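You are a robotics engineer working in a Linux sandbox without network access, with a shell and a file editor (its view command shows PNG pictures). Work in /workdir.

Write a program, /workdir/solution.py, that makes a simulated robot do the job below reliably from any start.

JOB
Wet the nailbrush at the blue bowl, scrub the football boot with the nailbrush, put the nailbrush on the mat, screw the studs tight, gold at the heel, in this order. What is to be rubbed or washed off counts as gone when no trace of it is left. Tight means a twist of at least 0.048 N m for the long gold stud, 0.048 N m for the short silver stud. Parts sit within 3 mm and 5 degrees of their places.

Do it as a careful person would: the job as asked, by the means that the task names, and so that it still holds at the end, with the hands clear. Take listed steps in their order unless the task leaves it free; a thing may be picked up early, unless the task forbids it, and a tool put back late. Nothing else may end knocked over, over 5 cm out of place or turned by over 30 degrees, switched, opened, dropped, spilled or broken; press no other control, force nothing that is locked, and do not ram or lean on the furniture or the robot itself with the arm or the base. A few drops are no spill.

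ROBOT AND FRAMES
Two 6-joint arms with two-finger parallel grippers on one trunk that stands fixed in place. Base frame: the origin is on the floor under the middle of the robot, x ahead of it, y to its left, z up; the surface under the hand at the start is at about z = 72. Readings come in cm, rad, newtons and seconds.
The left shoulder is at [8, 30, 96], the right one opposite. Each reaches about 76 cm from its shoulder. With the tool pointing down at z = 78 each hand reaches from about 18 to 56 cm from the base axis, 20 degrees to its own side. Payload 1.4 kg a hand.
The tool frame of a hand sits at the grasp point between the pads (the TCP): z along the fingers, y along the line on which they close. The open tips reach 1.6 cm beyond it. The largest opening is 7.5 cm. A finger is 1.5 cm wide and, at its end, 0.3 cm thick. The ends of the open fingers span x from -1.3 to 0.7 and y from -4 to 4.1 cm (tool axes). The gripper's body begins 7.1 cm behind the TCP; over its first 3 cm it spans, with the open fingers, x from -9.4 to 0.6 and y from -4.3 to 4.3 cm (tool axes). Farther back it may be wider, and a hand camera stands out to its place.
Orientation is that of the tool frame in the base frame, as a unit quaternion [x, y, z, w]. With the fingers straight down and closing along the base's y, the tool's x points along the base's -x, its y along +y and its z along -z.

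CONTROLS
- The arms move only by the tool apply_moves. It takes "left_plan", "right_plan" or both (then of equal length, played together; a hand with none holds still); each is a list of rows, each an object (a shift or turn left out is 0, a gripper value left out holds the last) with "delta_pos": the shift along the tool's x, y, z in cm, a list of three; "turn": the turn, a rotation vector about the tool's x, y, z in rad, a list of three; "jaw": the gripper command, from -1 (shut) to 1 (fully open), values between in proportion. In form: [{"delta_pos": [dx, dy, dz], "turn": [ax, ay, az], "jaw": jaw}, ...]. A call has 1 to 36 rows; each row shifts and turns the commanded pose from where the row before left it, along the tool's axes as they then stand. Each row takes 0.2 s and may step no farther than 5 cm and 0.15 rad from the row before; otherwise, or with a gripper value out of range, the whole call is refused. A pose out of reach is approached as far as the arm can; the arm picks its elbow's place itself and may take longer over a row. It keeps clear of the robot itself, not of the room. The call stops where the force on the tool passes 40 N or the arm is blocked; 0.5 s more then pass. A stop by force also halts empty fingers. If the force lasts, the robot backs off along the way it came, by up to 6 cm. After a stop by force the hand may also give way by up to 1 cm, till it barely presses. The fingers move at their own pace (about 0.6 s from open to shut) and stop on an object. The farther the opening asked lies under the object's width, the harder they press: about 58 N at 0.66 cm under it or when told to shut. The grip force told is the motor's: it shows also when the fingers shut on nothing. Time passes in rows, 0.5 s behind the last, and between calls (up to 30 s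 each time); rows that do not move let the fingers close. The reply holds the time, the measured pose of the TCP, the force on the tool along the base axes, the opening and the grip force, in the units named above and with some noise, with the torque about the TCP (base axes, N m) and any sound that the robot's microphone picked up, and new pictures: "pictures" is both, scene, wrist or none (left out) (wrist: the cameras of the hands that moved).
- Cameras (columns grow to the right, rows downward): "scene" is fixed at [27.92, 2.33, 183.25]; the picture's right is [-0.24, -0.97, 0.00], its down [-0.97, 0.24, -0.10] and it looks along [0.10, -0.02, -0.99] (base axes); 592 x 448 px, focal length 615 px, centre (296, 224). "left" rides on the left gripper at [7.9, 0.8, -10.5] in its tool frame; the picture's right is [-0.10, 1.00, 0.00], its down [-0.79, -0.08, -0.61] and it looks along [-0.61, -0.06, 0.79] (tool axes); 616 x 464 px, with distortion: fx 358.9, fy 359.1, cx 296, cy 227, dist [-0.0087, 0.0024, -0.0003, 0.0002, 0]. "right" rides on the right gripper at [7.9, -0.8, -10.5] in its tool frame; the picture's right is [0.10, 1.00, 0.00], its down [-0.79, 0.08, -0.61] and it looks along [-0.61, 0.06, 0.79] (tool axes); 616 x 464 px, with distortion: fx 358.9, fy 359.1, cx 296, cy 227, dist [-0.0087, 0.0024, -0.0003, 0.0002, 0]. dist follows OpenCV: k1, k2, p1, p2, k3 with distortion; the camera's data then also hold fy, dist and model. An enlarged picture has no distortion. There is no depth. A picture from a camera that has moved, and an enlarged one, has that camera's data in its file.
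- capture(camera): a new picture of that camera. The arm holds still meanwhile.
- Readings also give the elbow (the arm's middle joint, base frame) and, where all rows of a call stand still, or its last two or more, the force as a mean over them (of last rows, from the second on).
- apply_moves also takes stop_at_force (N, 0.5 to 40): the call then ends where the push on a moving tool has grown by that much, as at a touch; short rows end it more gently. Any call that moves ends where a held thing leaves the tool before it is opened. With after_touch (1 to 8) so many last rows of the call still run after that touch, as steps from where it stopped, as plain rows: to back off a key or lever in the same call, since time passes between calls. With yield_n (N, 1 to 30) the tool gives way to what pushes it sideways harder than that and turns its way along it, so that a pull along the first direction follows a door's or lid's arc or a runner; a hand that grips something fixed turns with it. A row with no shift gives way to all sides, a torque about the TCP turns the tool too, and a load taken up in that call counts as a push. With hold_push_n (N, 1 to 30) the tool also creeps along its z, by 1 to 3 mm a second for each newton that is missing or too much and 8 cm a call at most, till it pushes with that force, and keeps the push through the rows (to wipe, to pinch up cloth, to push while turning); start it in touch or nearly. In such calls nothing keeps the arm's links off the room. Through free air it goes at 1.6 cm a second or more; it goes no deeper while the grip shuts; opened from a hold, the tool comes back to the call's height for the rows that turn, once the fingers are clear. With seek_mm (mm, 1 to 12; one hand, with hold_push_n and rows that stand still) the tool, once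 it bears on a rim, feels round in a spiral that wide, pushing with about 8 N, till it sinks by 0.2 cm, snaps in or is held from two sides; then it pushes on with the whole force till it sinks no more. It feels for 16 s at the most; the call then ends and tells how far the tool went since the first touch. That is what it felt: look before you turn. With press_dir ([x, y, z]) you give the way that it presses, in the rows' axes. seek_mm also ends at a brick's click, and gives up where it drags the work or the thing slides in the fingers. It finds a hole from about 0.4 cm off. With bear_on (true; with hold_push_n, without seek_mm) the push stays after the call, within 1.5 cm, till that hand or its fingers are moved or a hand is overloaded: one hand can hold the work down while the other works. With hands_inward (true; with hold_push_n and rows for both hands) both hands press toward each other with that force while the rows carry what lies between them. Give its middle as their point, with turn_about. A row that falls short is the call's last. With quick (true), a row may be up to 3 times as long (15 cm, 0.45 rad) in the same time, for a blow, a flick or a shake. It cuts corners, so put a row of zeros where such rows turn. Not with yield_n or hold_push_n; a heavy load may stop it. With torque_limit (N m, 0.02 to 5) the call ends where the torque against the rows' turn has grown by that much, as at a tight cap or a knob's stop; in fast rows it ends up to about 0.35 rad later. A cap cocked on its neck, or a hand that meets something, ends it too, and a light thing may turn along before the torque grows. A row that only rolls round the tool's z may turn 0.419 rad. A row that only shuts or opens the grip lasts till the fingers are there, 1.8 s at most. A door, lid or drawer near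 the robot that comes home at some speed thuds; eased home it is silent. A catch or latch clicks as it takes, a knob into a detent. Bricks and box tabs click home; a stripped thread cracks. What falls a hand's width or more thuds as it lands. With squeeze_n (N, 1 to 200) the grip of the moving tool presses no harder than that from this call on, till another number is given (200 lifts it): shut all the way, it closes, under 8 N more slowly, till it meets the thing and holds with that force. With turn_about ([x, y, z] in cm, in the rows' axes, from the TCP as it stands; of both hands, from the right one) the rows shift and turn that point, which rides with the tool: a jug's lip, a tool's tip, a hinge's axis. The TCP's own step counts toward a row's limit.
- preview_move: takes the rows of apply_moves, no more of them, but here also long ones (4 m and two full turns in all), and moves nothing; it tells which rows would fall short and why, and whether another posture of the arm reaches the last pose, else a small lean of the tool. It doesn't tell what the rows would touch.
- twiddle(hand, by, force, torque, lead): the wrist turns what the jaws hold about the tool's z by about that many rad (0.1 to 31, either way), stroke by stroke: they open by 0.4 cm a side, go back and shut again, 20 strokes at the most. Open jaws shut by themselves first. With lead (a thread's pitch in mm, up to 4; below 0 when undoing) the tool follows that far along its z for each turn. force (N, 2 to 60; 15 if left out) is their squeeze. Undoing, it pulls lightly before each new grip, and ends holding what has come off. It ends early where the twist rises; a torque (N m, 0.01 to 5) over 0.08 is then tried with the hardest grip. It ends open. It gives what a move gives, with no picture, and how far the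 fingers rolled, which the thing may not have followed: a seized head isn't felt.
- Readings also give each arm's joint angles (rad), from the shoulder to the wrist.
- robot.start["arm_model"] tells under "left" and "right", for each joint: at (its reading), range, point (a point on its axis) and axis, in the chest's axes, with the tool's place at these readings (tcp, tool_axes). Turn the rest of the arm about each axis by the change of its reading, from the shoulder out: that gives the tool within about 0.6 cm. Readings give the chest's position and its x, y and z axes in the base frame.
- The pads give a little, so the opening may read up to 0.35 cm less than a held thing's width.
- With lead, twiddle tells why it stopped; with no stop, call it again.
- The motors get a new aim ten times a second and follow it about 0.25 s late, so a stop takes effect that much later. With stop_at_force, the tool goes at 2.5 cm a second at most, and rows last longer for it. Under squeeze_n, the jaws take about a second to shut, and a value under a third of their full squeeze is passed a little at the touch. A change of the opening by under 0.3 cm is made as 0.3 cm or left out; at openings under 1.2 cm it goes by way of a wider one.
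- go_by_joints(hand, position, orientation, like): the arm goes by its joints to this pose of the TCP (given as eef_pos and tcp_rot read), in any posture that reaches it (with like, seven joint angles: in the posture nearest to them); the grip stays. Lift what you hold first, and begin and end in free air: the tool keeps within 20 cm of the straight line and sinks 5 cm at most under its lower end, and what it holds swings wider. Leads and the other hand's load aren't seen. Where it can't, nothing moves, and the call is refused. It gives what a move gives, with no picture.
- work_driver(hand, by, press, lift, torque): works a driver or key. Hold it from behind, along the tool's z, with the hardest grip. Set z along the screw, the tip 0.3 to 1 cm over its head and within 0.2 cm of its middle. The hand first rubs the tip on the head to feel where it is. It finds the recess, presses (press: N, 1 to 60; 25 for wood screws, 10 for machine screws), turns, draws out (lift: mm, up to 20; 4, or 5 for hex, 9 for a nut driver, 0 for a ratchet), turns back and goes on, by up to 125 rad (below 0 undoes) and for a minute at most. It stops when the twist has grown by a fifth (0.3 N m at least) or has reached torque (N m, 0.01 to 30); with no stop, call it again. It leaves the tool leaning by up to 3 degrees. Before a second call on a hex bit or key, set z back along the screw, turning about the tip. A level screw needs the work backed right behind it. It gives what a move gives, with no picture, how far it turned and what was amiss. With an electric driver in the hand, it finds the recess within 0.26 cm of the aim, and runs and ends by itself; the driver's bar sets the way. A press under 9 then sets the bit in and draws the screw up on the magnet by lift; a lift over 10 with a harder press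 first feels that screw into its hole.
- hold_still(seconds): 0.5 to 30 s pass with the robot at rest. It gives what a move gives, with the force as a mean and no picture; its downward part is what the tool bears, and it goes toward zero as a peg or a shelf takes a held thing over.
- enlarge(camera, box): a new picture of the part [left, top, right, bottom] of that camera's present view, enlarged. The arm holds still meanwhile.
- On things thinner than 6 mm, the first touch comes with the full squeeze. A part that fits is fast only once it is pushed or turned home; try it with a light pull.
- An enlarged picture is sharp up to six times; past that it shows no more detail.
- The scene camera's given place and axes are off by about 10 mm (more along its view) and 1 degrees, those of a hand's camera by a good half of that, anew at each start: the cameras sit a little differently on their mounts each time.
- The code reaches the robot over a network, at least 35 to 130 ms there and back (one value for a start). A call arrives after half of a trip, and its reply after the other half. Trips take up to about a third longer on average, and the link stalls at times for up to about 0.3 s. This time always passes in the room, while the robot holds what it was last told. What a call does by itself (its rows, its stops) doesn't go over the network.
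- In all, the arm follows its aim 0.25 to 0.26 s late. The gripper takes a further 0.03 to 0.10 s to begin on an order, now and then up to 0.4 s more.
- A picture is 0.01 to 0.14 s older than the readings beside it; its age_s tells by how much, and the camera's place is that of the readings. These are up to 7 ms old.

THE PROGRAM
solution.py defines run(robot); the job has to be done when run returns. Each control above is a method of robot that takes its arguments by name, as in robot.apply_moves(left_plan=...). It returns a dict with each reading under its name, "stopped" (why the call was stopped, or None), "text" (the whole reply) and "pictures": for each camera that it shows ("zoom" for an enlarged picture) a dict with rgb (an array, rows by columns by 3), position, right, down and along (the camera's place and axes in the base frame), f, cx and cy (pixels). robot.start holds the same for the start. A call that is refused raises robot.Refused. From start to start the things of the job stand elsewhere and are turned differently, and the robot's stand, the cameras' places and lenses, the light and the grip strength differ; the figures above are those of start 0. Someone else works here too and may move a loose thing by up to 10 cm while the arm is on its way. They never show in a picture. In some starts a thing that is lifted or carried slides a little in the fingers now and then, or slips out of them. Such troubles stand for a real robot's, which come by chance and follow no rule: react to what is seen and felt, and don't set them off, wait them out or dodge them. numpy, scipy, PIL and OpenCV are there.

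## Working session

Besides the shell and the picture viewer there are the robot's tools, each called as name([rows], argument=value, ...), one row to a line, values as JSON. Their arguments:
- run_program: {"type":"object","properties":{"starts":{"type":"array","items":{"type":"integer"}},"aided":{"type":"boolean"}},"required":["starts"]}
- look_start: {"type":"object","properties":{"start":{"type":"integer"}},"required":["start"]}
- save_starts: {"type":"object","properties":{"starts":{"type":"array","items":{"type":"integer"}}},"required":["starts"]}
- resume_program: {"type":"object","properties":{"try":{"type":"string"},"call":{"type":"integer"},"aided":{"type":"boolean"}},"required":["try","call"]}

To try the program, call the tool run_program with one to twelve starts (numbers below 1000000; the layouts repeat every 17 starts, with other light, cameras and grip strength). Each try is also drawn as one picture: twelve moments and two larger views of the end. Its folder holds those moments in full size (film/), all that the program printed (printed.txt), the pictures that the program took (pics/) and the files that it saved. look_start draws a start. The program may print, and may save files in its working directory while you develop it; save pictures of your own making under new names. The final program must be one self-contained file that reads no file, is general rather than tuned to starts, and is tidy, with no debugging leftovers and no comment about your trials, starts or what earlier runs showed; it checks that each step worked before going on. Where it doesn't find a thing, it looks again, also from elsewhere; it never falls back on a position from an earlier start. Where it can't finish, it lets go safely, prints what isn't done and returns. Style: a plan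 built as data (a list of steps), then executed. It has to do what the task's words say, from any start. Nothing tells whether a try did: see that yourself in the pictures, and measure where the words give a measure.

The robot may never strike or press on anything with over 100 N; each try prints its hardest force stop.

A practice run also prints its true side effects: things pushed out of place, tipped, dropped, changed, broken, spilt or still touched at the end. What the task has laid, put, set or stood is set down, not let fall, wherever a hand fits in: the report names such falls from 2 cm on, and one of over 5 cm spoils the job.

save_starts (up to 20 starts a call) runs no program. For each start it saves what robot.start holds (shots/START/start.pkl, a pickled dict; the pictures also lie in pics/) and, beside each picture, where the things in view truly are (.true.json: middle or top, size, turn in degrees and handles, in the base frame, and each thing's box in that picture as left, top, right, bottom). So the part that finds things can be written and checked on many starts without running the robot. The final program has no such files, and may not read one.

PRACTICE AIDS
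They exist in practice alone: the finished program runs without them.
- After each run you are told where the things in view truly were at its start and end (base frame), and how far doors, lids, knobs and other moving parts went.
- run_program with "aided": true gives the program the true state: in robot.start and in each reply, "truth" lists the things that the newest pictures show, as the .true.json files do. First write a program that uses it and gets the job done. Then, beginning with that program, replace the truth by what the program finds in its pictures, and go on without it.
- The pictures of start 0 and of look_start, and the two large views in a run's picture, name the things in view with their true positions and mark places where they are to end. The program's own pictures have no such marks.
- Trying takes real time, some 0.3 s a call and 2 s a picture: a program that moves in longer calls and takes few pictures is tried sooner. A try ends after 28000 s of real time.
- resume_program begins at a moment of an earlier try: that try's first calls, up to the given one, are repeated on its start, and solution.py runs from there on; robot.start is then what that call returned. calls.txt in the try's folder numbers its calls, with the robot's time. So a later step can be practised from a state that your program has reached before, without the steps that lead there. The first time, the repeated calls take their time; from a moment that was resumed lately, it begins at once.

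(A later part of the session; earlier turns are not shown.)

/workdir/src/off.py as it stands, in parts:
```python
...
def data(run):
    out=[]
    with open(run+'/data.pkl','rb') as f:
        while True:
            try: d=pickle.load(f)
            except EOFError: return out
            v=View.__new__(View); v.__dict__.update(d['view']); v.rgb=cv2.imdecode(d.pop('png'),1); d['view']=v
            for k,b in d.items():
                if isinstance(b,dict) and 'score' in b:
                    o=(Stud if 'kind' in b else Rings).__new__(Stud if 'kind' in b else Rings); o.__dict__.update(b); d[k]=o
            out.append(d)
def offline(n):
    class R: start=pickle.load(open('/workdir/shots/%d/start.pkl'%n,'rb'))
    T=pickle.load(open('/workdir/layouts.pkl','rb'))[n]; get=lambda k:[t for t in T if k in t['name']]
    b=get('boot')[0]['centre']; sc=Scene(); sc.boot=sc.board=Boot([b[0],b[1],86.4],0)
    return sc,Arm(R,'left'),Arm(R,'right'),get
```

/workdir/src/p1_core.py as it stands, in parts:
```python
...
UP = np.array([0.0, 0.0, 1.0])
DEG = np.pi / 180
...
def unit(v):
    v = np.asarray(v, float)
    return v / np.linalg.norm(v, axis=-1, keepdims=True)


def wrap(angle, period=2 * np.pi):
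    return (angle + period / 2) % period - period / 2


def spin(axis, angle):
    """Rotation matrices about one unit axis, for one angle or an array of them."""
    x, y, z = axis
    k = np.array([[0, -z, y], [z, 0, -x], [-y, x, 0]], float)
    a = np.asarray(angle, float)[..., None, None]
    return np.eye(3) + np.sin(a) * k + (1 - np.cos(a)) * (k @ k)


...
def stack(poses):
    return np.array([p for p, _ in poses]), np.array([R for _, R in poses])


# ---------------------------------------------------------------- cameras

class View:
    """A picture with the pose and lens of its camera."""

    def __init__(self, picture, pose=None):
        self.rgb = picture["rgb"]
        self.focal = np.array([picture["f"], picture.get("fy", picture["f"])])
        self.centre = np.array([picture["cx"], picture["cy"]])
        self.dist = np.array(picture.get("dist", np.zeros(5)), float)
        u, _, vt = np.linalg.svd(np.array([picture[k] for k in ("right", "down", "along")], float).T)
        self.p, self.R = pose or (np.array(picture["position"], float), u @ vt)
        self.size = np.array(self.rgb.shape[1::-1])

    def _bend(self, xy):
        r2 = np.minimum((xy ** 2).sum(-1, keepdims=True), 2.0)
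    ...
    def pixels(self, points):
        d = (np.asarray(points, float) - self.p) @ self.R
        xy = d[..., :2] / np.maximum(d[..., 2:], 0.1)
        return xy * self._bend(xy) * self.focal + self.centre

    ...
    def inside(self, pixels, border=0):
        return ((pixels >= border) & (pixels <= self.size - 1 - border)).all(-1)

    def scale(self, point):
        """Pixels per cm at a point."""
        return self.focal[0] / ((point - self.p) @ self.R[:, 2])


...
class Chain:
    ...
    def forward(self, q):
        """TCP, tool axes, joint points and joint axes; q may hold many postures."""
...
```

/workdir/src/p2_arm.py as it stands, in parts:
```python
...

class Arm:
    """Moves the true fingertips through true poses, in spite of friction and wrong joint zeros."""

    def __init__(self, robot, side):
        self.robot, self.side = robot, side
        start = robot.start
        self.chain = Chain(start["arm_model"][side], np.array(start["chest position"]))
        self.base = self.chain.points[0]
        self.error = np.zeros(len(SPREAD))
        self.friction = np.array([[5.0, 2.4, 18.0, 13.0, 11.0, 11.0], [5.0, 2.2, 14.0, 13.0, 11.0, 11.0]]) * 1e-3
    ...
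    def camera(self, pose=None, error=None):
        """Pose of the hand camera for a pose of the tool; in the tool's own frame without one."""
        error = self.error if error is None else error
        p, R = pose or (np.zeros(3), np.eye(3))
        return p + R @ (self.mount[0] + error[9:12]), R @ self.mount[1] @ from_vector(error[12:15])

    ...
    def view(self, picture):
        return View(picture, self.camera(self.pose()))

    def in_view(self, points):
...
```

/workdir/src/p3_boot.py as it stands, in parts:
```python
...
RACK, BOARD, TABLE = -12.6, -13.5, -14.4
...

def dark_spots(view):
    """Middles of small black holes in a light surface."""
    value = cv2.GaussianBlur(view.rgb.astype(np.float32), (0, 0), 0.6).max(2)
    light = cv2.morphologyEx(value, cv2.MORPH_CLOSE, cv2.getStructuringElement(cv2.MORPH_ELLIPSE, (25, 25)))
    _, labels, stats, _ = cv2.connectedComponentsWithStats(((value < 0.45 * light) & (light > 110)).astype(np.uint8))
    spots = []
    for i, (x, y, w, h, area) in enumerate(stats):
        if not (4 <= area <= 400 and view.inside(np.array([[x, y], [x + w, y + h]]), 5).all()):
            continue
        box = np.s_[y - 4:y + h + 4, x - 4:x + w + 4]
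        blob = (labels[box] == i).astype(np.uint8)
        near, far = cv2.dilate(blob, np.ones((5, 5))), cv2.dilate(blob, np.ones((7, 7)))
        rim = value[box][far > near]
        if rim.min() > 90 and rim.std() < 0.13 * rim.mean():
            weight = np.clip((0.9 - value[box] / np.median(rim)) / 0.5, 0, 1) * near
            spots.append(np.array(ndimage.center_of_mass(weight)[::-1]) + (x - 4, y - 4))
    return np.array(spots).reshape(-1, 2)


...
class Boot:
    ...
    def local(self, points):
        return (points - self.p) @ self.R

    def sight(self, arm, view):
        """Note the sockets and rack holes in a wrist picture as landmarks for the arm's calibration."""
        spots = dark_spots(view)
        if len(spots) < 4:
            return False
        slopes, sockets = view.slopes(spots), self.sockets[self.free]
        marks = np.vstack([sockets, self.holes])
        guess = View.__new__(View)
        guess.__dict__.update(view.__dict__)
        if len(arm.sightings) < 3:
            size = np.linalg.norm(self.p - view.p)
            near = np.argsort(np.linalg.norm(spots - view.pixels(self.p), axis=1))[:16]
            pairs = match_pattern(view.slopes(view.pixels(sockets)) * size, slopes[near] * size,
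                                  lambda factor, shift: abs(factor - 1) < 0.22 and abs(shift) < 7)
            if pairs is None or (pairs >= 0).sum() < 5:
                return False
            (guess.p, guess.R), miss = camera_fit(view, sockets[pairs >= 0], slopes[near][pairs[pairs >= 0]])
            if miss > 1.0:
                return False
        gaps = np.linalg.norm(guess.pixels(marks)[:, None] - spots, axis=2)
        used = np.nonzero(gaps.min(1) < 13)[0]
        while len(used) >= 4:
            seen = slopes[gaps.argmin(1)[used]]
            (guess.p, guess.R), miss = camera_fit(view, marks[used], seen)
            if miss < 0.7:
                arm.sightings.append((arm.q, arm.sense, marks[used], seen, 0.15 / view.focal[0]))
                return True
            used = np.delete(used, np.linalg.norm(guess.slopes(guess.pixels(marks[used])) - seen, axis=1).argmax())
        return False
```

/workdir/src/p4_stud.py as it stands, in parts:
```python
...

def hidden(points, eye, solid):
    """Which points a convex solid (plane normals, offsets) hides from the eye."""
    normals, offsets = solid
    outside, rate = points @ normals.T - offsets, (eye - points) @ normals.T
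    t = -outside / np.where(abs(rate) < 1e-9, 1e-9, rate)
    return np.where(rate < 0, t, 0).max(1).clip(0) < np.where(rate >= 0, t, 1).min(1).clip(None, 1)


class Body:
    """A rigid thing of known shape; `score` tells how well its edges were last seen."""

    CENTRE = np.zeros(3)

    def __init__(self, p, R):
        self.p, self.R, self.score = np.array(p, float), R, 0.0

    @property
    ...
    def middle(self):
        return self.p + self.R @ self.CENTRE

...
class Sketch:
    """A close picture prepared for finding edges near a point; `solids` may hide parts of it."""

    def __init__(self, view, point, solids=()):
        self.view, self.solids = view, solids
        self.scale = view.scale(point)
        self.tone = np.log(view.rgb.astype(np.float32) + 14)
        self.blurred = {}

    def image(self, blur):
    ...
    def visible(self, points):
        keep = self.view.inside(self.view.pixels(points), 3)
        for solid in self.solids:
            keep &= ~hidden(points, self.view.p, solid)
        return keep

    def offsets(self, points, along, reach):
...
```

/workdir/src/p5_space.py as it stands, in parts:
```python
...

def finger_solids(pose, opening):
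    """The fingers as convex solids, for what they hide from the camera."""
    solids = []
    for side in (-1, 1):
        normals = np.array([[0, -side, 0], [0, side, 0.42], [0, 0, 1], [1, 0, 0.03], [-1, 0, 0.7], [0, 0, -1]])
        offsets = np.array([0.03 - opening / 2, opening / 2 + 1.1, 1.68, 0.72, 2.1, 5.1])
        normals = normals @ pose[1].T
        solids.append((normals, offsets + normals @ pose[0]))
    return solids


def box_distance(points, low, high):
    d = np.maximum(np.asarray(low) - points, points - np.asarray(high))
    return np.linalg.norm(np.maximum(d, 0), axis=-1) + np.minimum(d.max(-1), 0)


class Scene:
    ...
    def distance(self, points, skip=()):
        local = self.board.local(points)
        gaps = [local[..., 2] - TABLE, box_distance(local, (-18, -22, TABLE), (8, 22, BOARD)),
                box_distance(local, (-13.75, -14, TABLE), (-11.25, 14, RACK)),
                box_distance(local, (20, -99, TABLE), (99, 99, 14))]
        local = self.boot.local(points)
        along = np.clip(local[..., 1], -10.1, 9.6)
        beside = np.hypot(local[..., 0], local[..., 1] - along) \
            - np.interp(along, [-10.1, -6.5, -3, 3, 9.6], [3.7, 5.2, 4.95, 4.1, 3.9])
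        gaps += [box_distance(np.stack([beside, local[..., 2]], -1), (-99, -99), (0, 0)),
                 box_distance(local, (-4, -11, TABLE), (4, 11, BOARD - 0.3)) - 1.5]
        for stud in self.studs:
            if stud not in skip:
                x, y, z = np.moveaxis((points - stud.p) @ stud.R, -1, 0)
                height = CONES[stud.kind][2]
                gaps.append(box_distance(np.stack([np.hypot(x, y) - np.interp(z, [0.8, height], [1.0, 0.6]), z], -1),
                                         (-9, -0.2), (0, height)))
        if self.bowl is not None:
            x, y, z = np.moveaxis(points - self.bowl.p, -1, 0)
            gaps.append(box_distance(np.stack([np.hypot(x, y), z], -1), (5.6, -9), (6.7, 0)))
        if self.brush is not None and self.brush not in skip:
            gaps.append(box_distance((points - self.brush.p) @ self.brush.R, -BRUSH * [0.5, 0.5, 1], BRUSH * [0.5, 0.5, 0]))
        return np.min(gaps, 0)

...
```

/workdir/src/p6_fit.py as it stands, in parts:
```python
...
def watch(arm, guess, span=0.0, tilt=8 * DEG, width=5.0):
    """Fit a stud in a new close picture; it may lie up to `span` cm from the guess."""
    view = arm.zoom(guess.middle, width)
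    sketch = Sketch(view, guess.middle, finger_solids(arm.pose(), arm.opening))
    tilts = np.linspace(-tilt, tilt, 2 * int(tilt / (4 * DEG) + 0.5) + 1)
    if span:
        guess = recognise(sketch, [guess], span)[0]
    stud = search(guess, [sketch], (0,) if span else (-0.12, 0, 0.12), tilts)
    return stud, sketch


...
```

View /workdir/v/a.png

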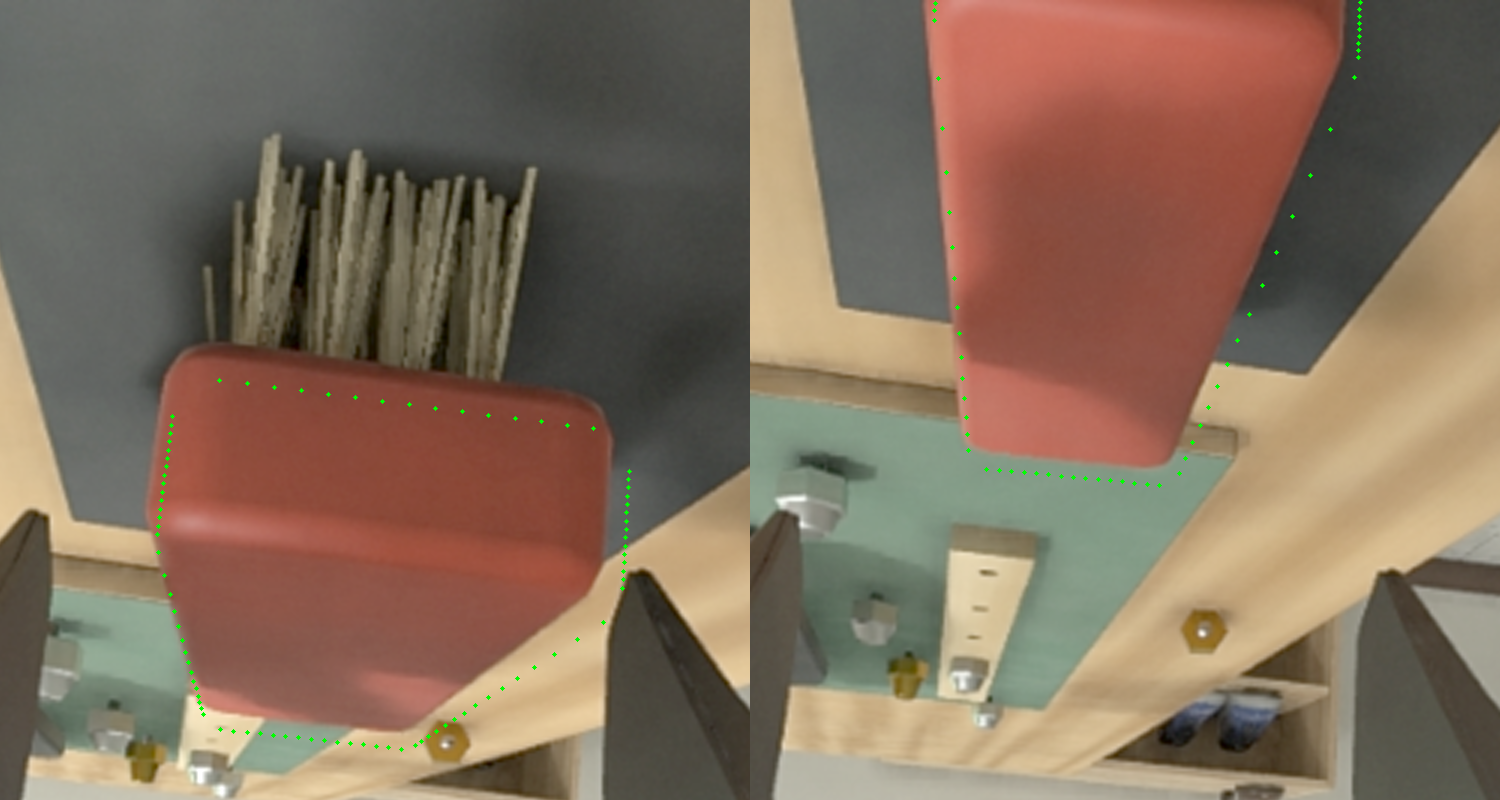

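```bash
cd /workdir; git init -q . 2>/dev/null; printf 'runs\nshots\npics\nv\nstart0\n*.pkl\n__pycache__\n' > .gitignore; mv src/p6_fit.py src/p8_fit.py; python3 - <<'E'
def sub(f,a,b,n=1):
    s=open(f).read(); assert a in s,(f,a); open(f,'w').write(s.replace(a,b) if n==0 else s.replace(a,b,n))
def cut(f,a,b):
    s=open(f).read(); i=s.index(a); j=s.index(b,i) if b else len(s); open(f,'w').write(s[:i]+s[j:]); return s[i:j]
hid=cut('src/p4_stud.py','def hidden(','class Body')
fs=cut('src/p5_space.py','def finger_solids(','def box_distance')
cut('src/p5_space.py','\n\nBRUSH = ',None)
sub('src/p1_core.py','''# ---------------------------------------------------------------- cameras
''',hid+'''def block(pose, low, high):
    """A box as a convex solid."""
    normals = np.vstack([pose[1].T, -pose[1].T])
    return normals, normals @ pose[0] + np.r_[high, -np.asarray(low)]


# ---------------------------------------------------------------- cameras
''')
sub('src/p1_core.py','''    """A picture with the pose and lens of its camera."""

    def __init__(self, picture, pose=None):
        self.rgb = picture["rgb"]
''','''    """A picture with the pose and lens of its camera, and the solids that hide parts of it."""

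    def __init__(self, picture, pose=None, solids=()):
        self.rgb, self.solids = picture["rgb"], list(solids)
''')
sub('src/p1_core.py','''    def scale(self, point):
''','''    def shows(self, points, solids=()):
        keep = self.inside(self.pixels(points), 3) & ((points - self.p) @ self.R[:, 2] > 1)
        for solid in (*self.solids, *solids):
            keep[keep] = ~hidden(points[keep], self.p, solid)
        return keep

    def colours(self, points, grain):
        """Colours at a sheet of points that lie `grain` cm apart."""
        blur = np.clip(0.4 * grain * self.focal[0] / np.linalg.norm(points.mean((0, 1)) - self.p), 0.5, 2.5)
        at = self.pixels(points).astype(np.float32)
        return cv2.remap(cv2.GaussianBlur(self.rgb.astype(np.float32), (0, 0), blur), at[..., 0], at[..., 1],
                         cv2.INTER_LINEAR, borderMode=cv2.BORDER_REPLICATE)

    def scale(self, point):
''')
sub('src/p2_arm.py','''class Arm:
''','''def hand_solids(pose, opening):
    """The palm and the fingers as convex solids, for what they hide from a camera."""
    solids = [block(pose, (-9.6, -6, -12), (0.8, 6, -5.0))]
    for side in (-1, 1):
        normals = np.array([[0, -side, 0], [0, side, 0.42], [0, 0, 1], [1, 0, 0.03], [-1, 0, 0.7], [0, 0, -1]])
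        offsets = np.array([0.03 - opening / 2, opening / 2 + 1.1, 1.68, 0.72, 2.1, 5.1])
        normals = normals @ pose[1].T
        solids.append((normals, offsets + normals @ pose[0]))
    return solids


class Arm:
''')
sub('src/p2_arm.py','''        return View(picture, self.camera(self.pose()))
''','''        return View(picture, self.camera(self.pose()), hand_solids(self.pose(), self.opening))

    def solids(self):
        """Boxes round the hand and the links, for what they hide from the scene camera."""
        pose, joints = self.pose(), self.chain.forward(self.q)[2]
        solids = [block(pose, (-9.6, -6, -19), (1, 6, 1.7)), block(pose, (0, -2.5, -14), (10, 2.5, -9))]
        for a, b in zip(joints[1:4], joints[2:5]):
            R = Rotation.align_vectors([unit(b - a)], [UP])[0].as_matrix()
            solids.append(block((a, R), (-5, -5, -4), (5, 5, np.linalg.norm(b - a) + 4)))
        return solids
''')
sub('src/p4_stud.py','''        keep = self.view.inside(self.view.pixels(points), 3)
        for solid in self.solids:
            keep &= ~hidden(points, self.view.p, solid)
        return keep
''','''        return self.view.shows(points, self.solids)
''')
sub('src/p4_stud.py','`solids` may hide parts of it','further `solids` may hide parts of it')
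sub('src/p8_fit.py',', finger_solids(arm.pose(), arm.opening))',')')
# scale-aware spots
sub('src/p3_boot.py','''def dark_spots(view):
    """Middles of small black holes in a light surface."""
    value = cv2.GaussianBlur(view.rgb.astype(np.float32), (0, 0), 0.6).max(2)
''','''def dark_spots(view, scale):
    """Middles of small black holes in a light surface that shows `scale` pixels to the cm."""
    shrink = min(1.0, 22 / scale)
    value = cv2.GaussianBlur(view.rgb.astype(np.float32), (0, 0), 0.6 / shrink).max(2)
    value = cv2.resize(value, None, fx=shrink, fy=shrink, interpolation=cv2.INTER_LINEAR)
''')
sub('src/p3_boot.py','    return np.array(spots).reshape(-1, 2)\n','    return (np.array(spots).reshape(-1, 2) + 0.5) / shrink - 0.5\n')
sub('src/p3_boot.py','spots = dark_spots(view)','spots = dark_spots(view, view.scale(self.p))')
sub('src/p3_boot.py','''        guess = View.__new__(View)
        guess.__dict__.update(view.__dict__)
''','''        guess, fine = copy.copy(view), view.focal[0] / arm.lens.focal[0]
''')
sub('src/p3_boot.py','if miss > 1.0:','if miss > 1.0 * fine:')
sub('src/p3_boot.py','gaps.min(1) < 13)','gaps.min(1) < 13 * fine)')
sub('src/p3_boot.py','if miss < 0.7:','if miss < 0.7 * fine:')
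sub('src/p3_boot.py','0.15 / view.focal[0]','0.15 / arm.lens.focal[0]')
sub('src/off.py',"v=View.__new__(View); v.__dict__","v=View.__new__(View); v.solids=hand_solids(d['pose'],d['opening']); v.__dict__")
sub('src/off.py',"o=(Stud if 'kind' in b else Rings).__new__(Stud if 'kind' in b else Rings)","C=Stud if 'kind' in b else Rings if 'radii' in b else Brush; o=C.__new__(C)")
E
cat > src/p6_things.py <<'E'


# ---------------------------------------------------------------- finding the boot, the bowl, the brush and the mat

BRUSH = np.array([10.5, 3.8, 3.7])
BACK, ROUNDING = 1.8, 0.35                # of the brush's red back
BOWL_RIM, BOWL_HEIGHT = (6.1, 6.55), 5.0
MAT, MAT_HEIGHT = np.array([17.0, 10.0]), 0.3
TABLE_HEIGHT = 72.0                       # as the robot's description gives it


class Brush(Body):
    """p is the middle of the back's top face, x runs along it, the bristles point down z."""

    CENTRE = np.array([0, 0, -BACK / 2])

    @property
    def foot(self):
        return self.p - BRUSH[2] * self.axis

    def solid(self):
        return block((self.p, self.R), -BRUSH * [0.5, 0.5, 1], BRUSH * [0.5, 0.5, 0])

    def spheres(self):
        centres = np.array(list(itertools.product(np.linspace(-4.4, 4.4, 5), (-1.1, 1.1), (-0.9, -2.8))))
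        return np.c_[self.p + centres @ self.R.T, np.full(len(centres), 0.9)]

    def edges(self, eye):
        """The outline of the back, a box with rounded edges."""
        eye = (eye - self.middle) @ self.R
        inner, parts = np.r_[BRUSH[:2], BACK] / 2 - ROUNDING, []
        for k, along in enumerate(np.eye(3)):
            count = int(4 * inner[k]) + 4
            for corner in set(itertools.product(*[(0,) if i == k else (-1, 1) for i in range(3)])):
                ray = (eye - corner * inner) * (1 - along)
                sine = min(0.9, ROUNDING / np.linalg.norm(ray))
                for side in (-1, 1):
                    normal = side * np.sqrt(1 - sine ** 2) * np.cross(along, unit(ray)) + sine * unit(ray)
                    if (normal * corner >= 0).all():
                        parts.append((corner * inner + ROUNDING * normal + np.linspace(-1, 1, count)[:, None] * inner * along,
                                      np.tile(along, (count, 1)), np.full(count, 2 * inner[k] / count)))
        points, along, length = (np.concatenate(x) for x in zip(*parts))
        length = length * np.linalg.norm(np.cross(along, unit(eye - points)), axis=1)
        return self.middle + points @ self.R.T, along @ self.R.T, length


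def sole_distance(x, y):
    """Distance from the outline of the sole, below zero inside."""
    along = np.clip(y, -10.1, 9.6)
    return np.hypot(x, y - along) - np.interp(along, [-10.1, -6.5, -3, 3, 9.6], [3.7, 5.2, 4.95, 4.1, 3.9])


def rectangle(size):
    return lambda x, y: np.maximum(abs(x) - size[0] / 2, abs(y) - size[1] / 2)


def colour_classes(rgb):
    red, green, blue = np.moveaxis(rgb + 6, -1, 0)
    value, least = rgb.max(-1), rgb.min(-1)
    bright = np.percentile(value, 90)
    classes = {"red": (red > 1.5 * green) & (blue > 0.68 * green) & (red > 1.45 * blue),
               "blue": (blue > 1.2 * red) & (blue > 1.05 * green),
               "green": (green > 1.13 * red) & (green > blue),
               "white": (least > 0.72 * value) & (value > 0.62 * bright),
               "dark": (least > 0.6 * value) & (value < 0.5 * bright)}
    classes["dark or red"] = classes["dark"] | classes["red"]
    classes["water"] = classes["blue"] | classes["white"]
    return {**classes, **{"not " + name: ~found for name, found in classes.items()}}


# A thing's height over the table, its outline, its symmetry, and the colours at distances from that outline.
LOOKS = {
    "boot": (-TABLE, sole_distance, 360, [("white", -2, -0.3), ("not white", 0.7, 2.5), ("green", 2, 12, 0.15)]),
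    "bowl": (BOWL_HEIGHT, lambda x, y: np.hypot(x, y) - 6.35, 1,
             [("water", -9, -0.6), ("blue", -2.2, -0.6, 0.5), ("white", -0.25, 0.25, 0.7), ("not water", 0.8, 2.5)]),
    "brush": (BRUSH[2] - 0.4, rectangle(BRUSH), 180, [("red", -9, -0.2), ("not red", 0.7, 2.5)]),
    "mat": (MAT_HEIGHT, rectangle(MAT), 180, [("dark or red", -9, -0.2), ("not dark", 0.3, 2.0)]),
}


def spot(view, name, floor, middle, half, grain=0.4):
    """Score, place and yaw of the best match for a thing's look, within `half` cm of a place on a floor."""
    height, outline, symmetry, bands = LOOKS[name]

    def sheet(reach):
        steps = np.arange(-int(reach / grain), int(reach / grain) + 1) * grain
        return np.stack(np.meshgrid(steps, steps, [0], indexing="ij"), -1)[:, :, 0]

    points = sheet(half + 10) + [middle[0], middle[1], floor + height]
    known = cv2.erode(view.shows(points.reshape(-1, 3)).reshape(points.shape[:2]).astype(np.float32), np.ones((3, 3)))
    classes = colour_classes(view.colours(points, grain))
    window, best = sheet(14 + max(band[2] for band in bands) if name == "boot" else 12), (0.0, None, 0.0)
    for yaw in np.arange(-symmetry // 2, symmetry // 2, 6) * DEG:
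        distance = outline(*np.moveaxis(window @ spin(UP, yaw), -1, 0)[:2])
        score = (abs(points - middle)[..., :2].max(-1) <= half).astype(float)
        for colour, near, far, *enough in bands:
            band = ((distance > near) & (distance < far)).astype(np.float32)
            seen, right = (cv2.filter2D(layer, -1, band / band.sum(), borderType=cv2.BORDER_CONSTANT)
                           for layer in (known, known * classes[colour]))
            score *= np.clip(right / (0.85 * seen + 0.15) / (enough or [1])[0], 0, 1)
        if score.max() > best[0]:
            best = score.max(), points[np.unravel_index(score.argmax(), score.shape)], yaw
    return best
E
python3 - <<'E'
def sub(f,a,b):
    s=open(f).read(); assert a in s,(f,a); open(f,'w').write(s.replace(a,b,1))
sub('/workdir/src/p5_space.py','''        along = np.clip(local[..., 1], -10.1, 9.6)
        beside = np.hypot(local[..., 0], local[..., 1] - along) \\
            - np.interp(along, [-10.1, -6.5, -3, 3, 9.6], [3.7, 5.2, 4.95, 4.1, 3.9])
''','''        beside = sole_distance(local[..., 0], local[..., 1])
''')
E
python3 - <<'E'
exec(open('/workdir/src/off.py').read())
for n in range(17):
    sc,L,A,get=offline(n); v=View(L.robot.start['pictures']['scene'],solids=L.solids()+A.solids()); out=[]; t=time.time()
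    for name in LOOKS:
        s,p,y=spot(v,name,72,np.array([52,0,0]),42); T=[x for x in get(name) if 'work' not in x['name']][0]
        c=np.array(T.get('centre',T.get('top'))); out.append('%s %.2f %s %4.0f'%(name,s,np.round((p-c)[:2],1),wrap(y/DEG-T['yaw']-(90 if name=='boot' else 0),LOOKS[name][2])))
    print(n,' | '.join(out),'%.1fs'%(time.time()-t))
E
```

```text
0 boot 0.87 [ 1.6 -1. ]    0 | bowl 0.81 [ 1.9 -1.3]    0 | brush 0.96 [ 1.3 -1. ]   -4 | mat 0.93 [ 1.5 -1.4]    0 2.6s
1 boot 0.91 [-1.2  0.4]    0 | bowl 0.70 [-1.2  0.8]    0 | brush 0.92 [-1.1  0.5]    0 | mat 0.94 [-0.9  0.8]    0 2.5s
2 boot 0.95 [0. 0.]    0 | bowl 0.69 [-0.7 -0.8]    0 | brush 1.00 [-0.3 -0.2]   -4 | mat 0.99 [-0.5 -0.4]    0 2.6s
3 boot 0.89 [-0.4  0. ]    0 | bowl 0.89 [-0.3 -1.3]    0 | brush 0.99 [-0.4 -0.9]   -1 | mat 0.99 [-0.9 -1.2]    0 2.6s
4 boot 0.90 [0.8 0.2]    0 | bowl 0.61 [ 1.3 -0.7]    0 | brush 0.82 [ 1.1 -0.3]   -5 | mat 0.98 [0.7 0.2]    0 2.6s
5 boot 0.69 [ 0.8 -1.2]    0 | bowl 0.63 [ 1.3 -1.5]    0 | brush 1.00 [ 0.1 -1.5]    2 | mat 0.98 [ 0.3 -1.6]    0 2.7s
6 boot 0.96 [-1.4  0.4]    0 | bowl 0.70 [-1.3  0.5]    0 | brush 0.99 [-1.2  0.5]    1 | mat 0.97 [-1.1  0.8]    0 2.7s
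7 boot 0.36 [-4.8 18.2]    0 | bowl 0.64 [ 0.8 -1. ]    0 | brush 0.04 [62.8 10.4]   58 | mat 0.73 [ 1.1 -1. ]    0 2.5s
8 boot 0.88 [1.2 0.2]    0 | bowl 0.64 [1.2 0.2]    0 | brush 0.95 [1.8 0. ]    3 | mat 0.94 [1.5 0.2]    0 2.7s
9 boot 0.79 [1.2 2. ]    0 | bowl 0.69 [0.9 2.3]    0 | brush 0.97 [1.3 2.7]   -1 | mat 0.93 [1.5 3.2]    0 2.6s
10 boot 0.89 [0.8 1. ]    0 | bowl 0.64 [ 0.6 -0.6]    0 | brush 0.97 [ 0.8 -0.7]   -3 | mat 0.88 [-0.1 -0.6]    0 2.6s
11 boot 0.96 [ 1.2 -0.6]    0 | bowl 1.00 [ 1.5 -0.8]    0 | brush 0.05 [18.  45.3]  -80 | mat 0.84 [ 1.9 -1. ]    0 2.7s
12 boot 0.94 [ 1.  -0.6]    0 | bowl 0.73 [ 0.2 -1.2]    0 | brush 1.00 [ 0.1 -1.1]   -2 | mat 0.97 [ 0.1 -1. ]    0 2.7s
13 boot 0.95 [ 0.8 -0.6]    0 | bowl 0.78 [ 1.2 -0.1]    0 | brush 1.00 [ 1.6 -0.6]   -1 | mat 0.98 [ 1.5 -0.2]    0 2.8s
14 boot 0.92 [1. 0.]    0 | bowl 0.87 [0.7 0.6]    0 | brush 1.00 [1.  0.5]    0 | mat 0.97 [1.3 0.4]    0 2.7s
15 boot 0.25 [ 7.  10.2] -108 | bowl 0.47 [-1.6  1.7]    0 | brush 0.49 [59.9 15.6]   78 | mat 0.72 [ 7.7 30.6]    0 2.7s
16 boot 0.87 [-0.4  1. ]    0 | bowl 0.94 [-0.5  0.5]    0 | brush 1.00 [-0.6  0.5]    0 | mat 1.00 [-0.5  0.6]    0 2.8s
```

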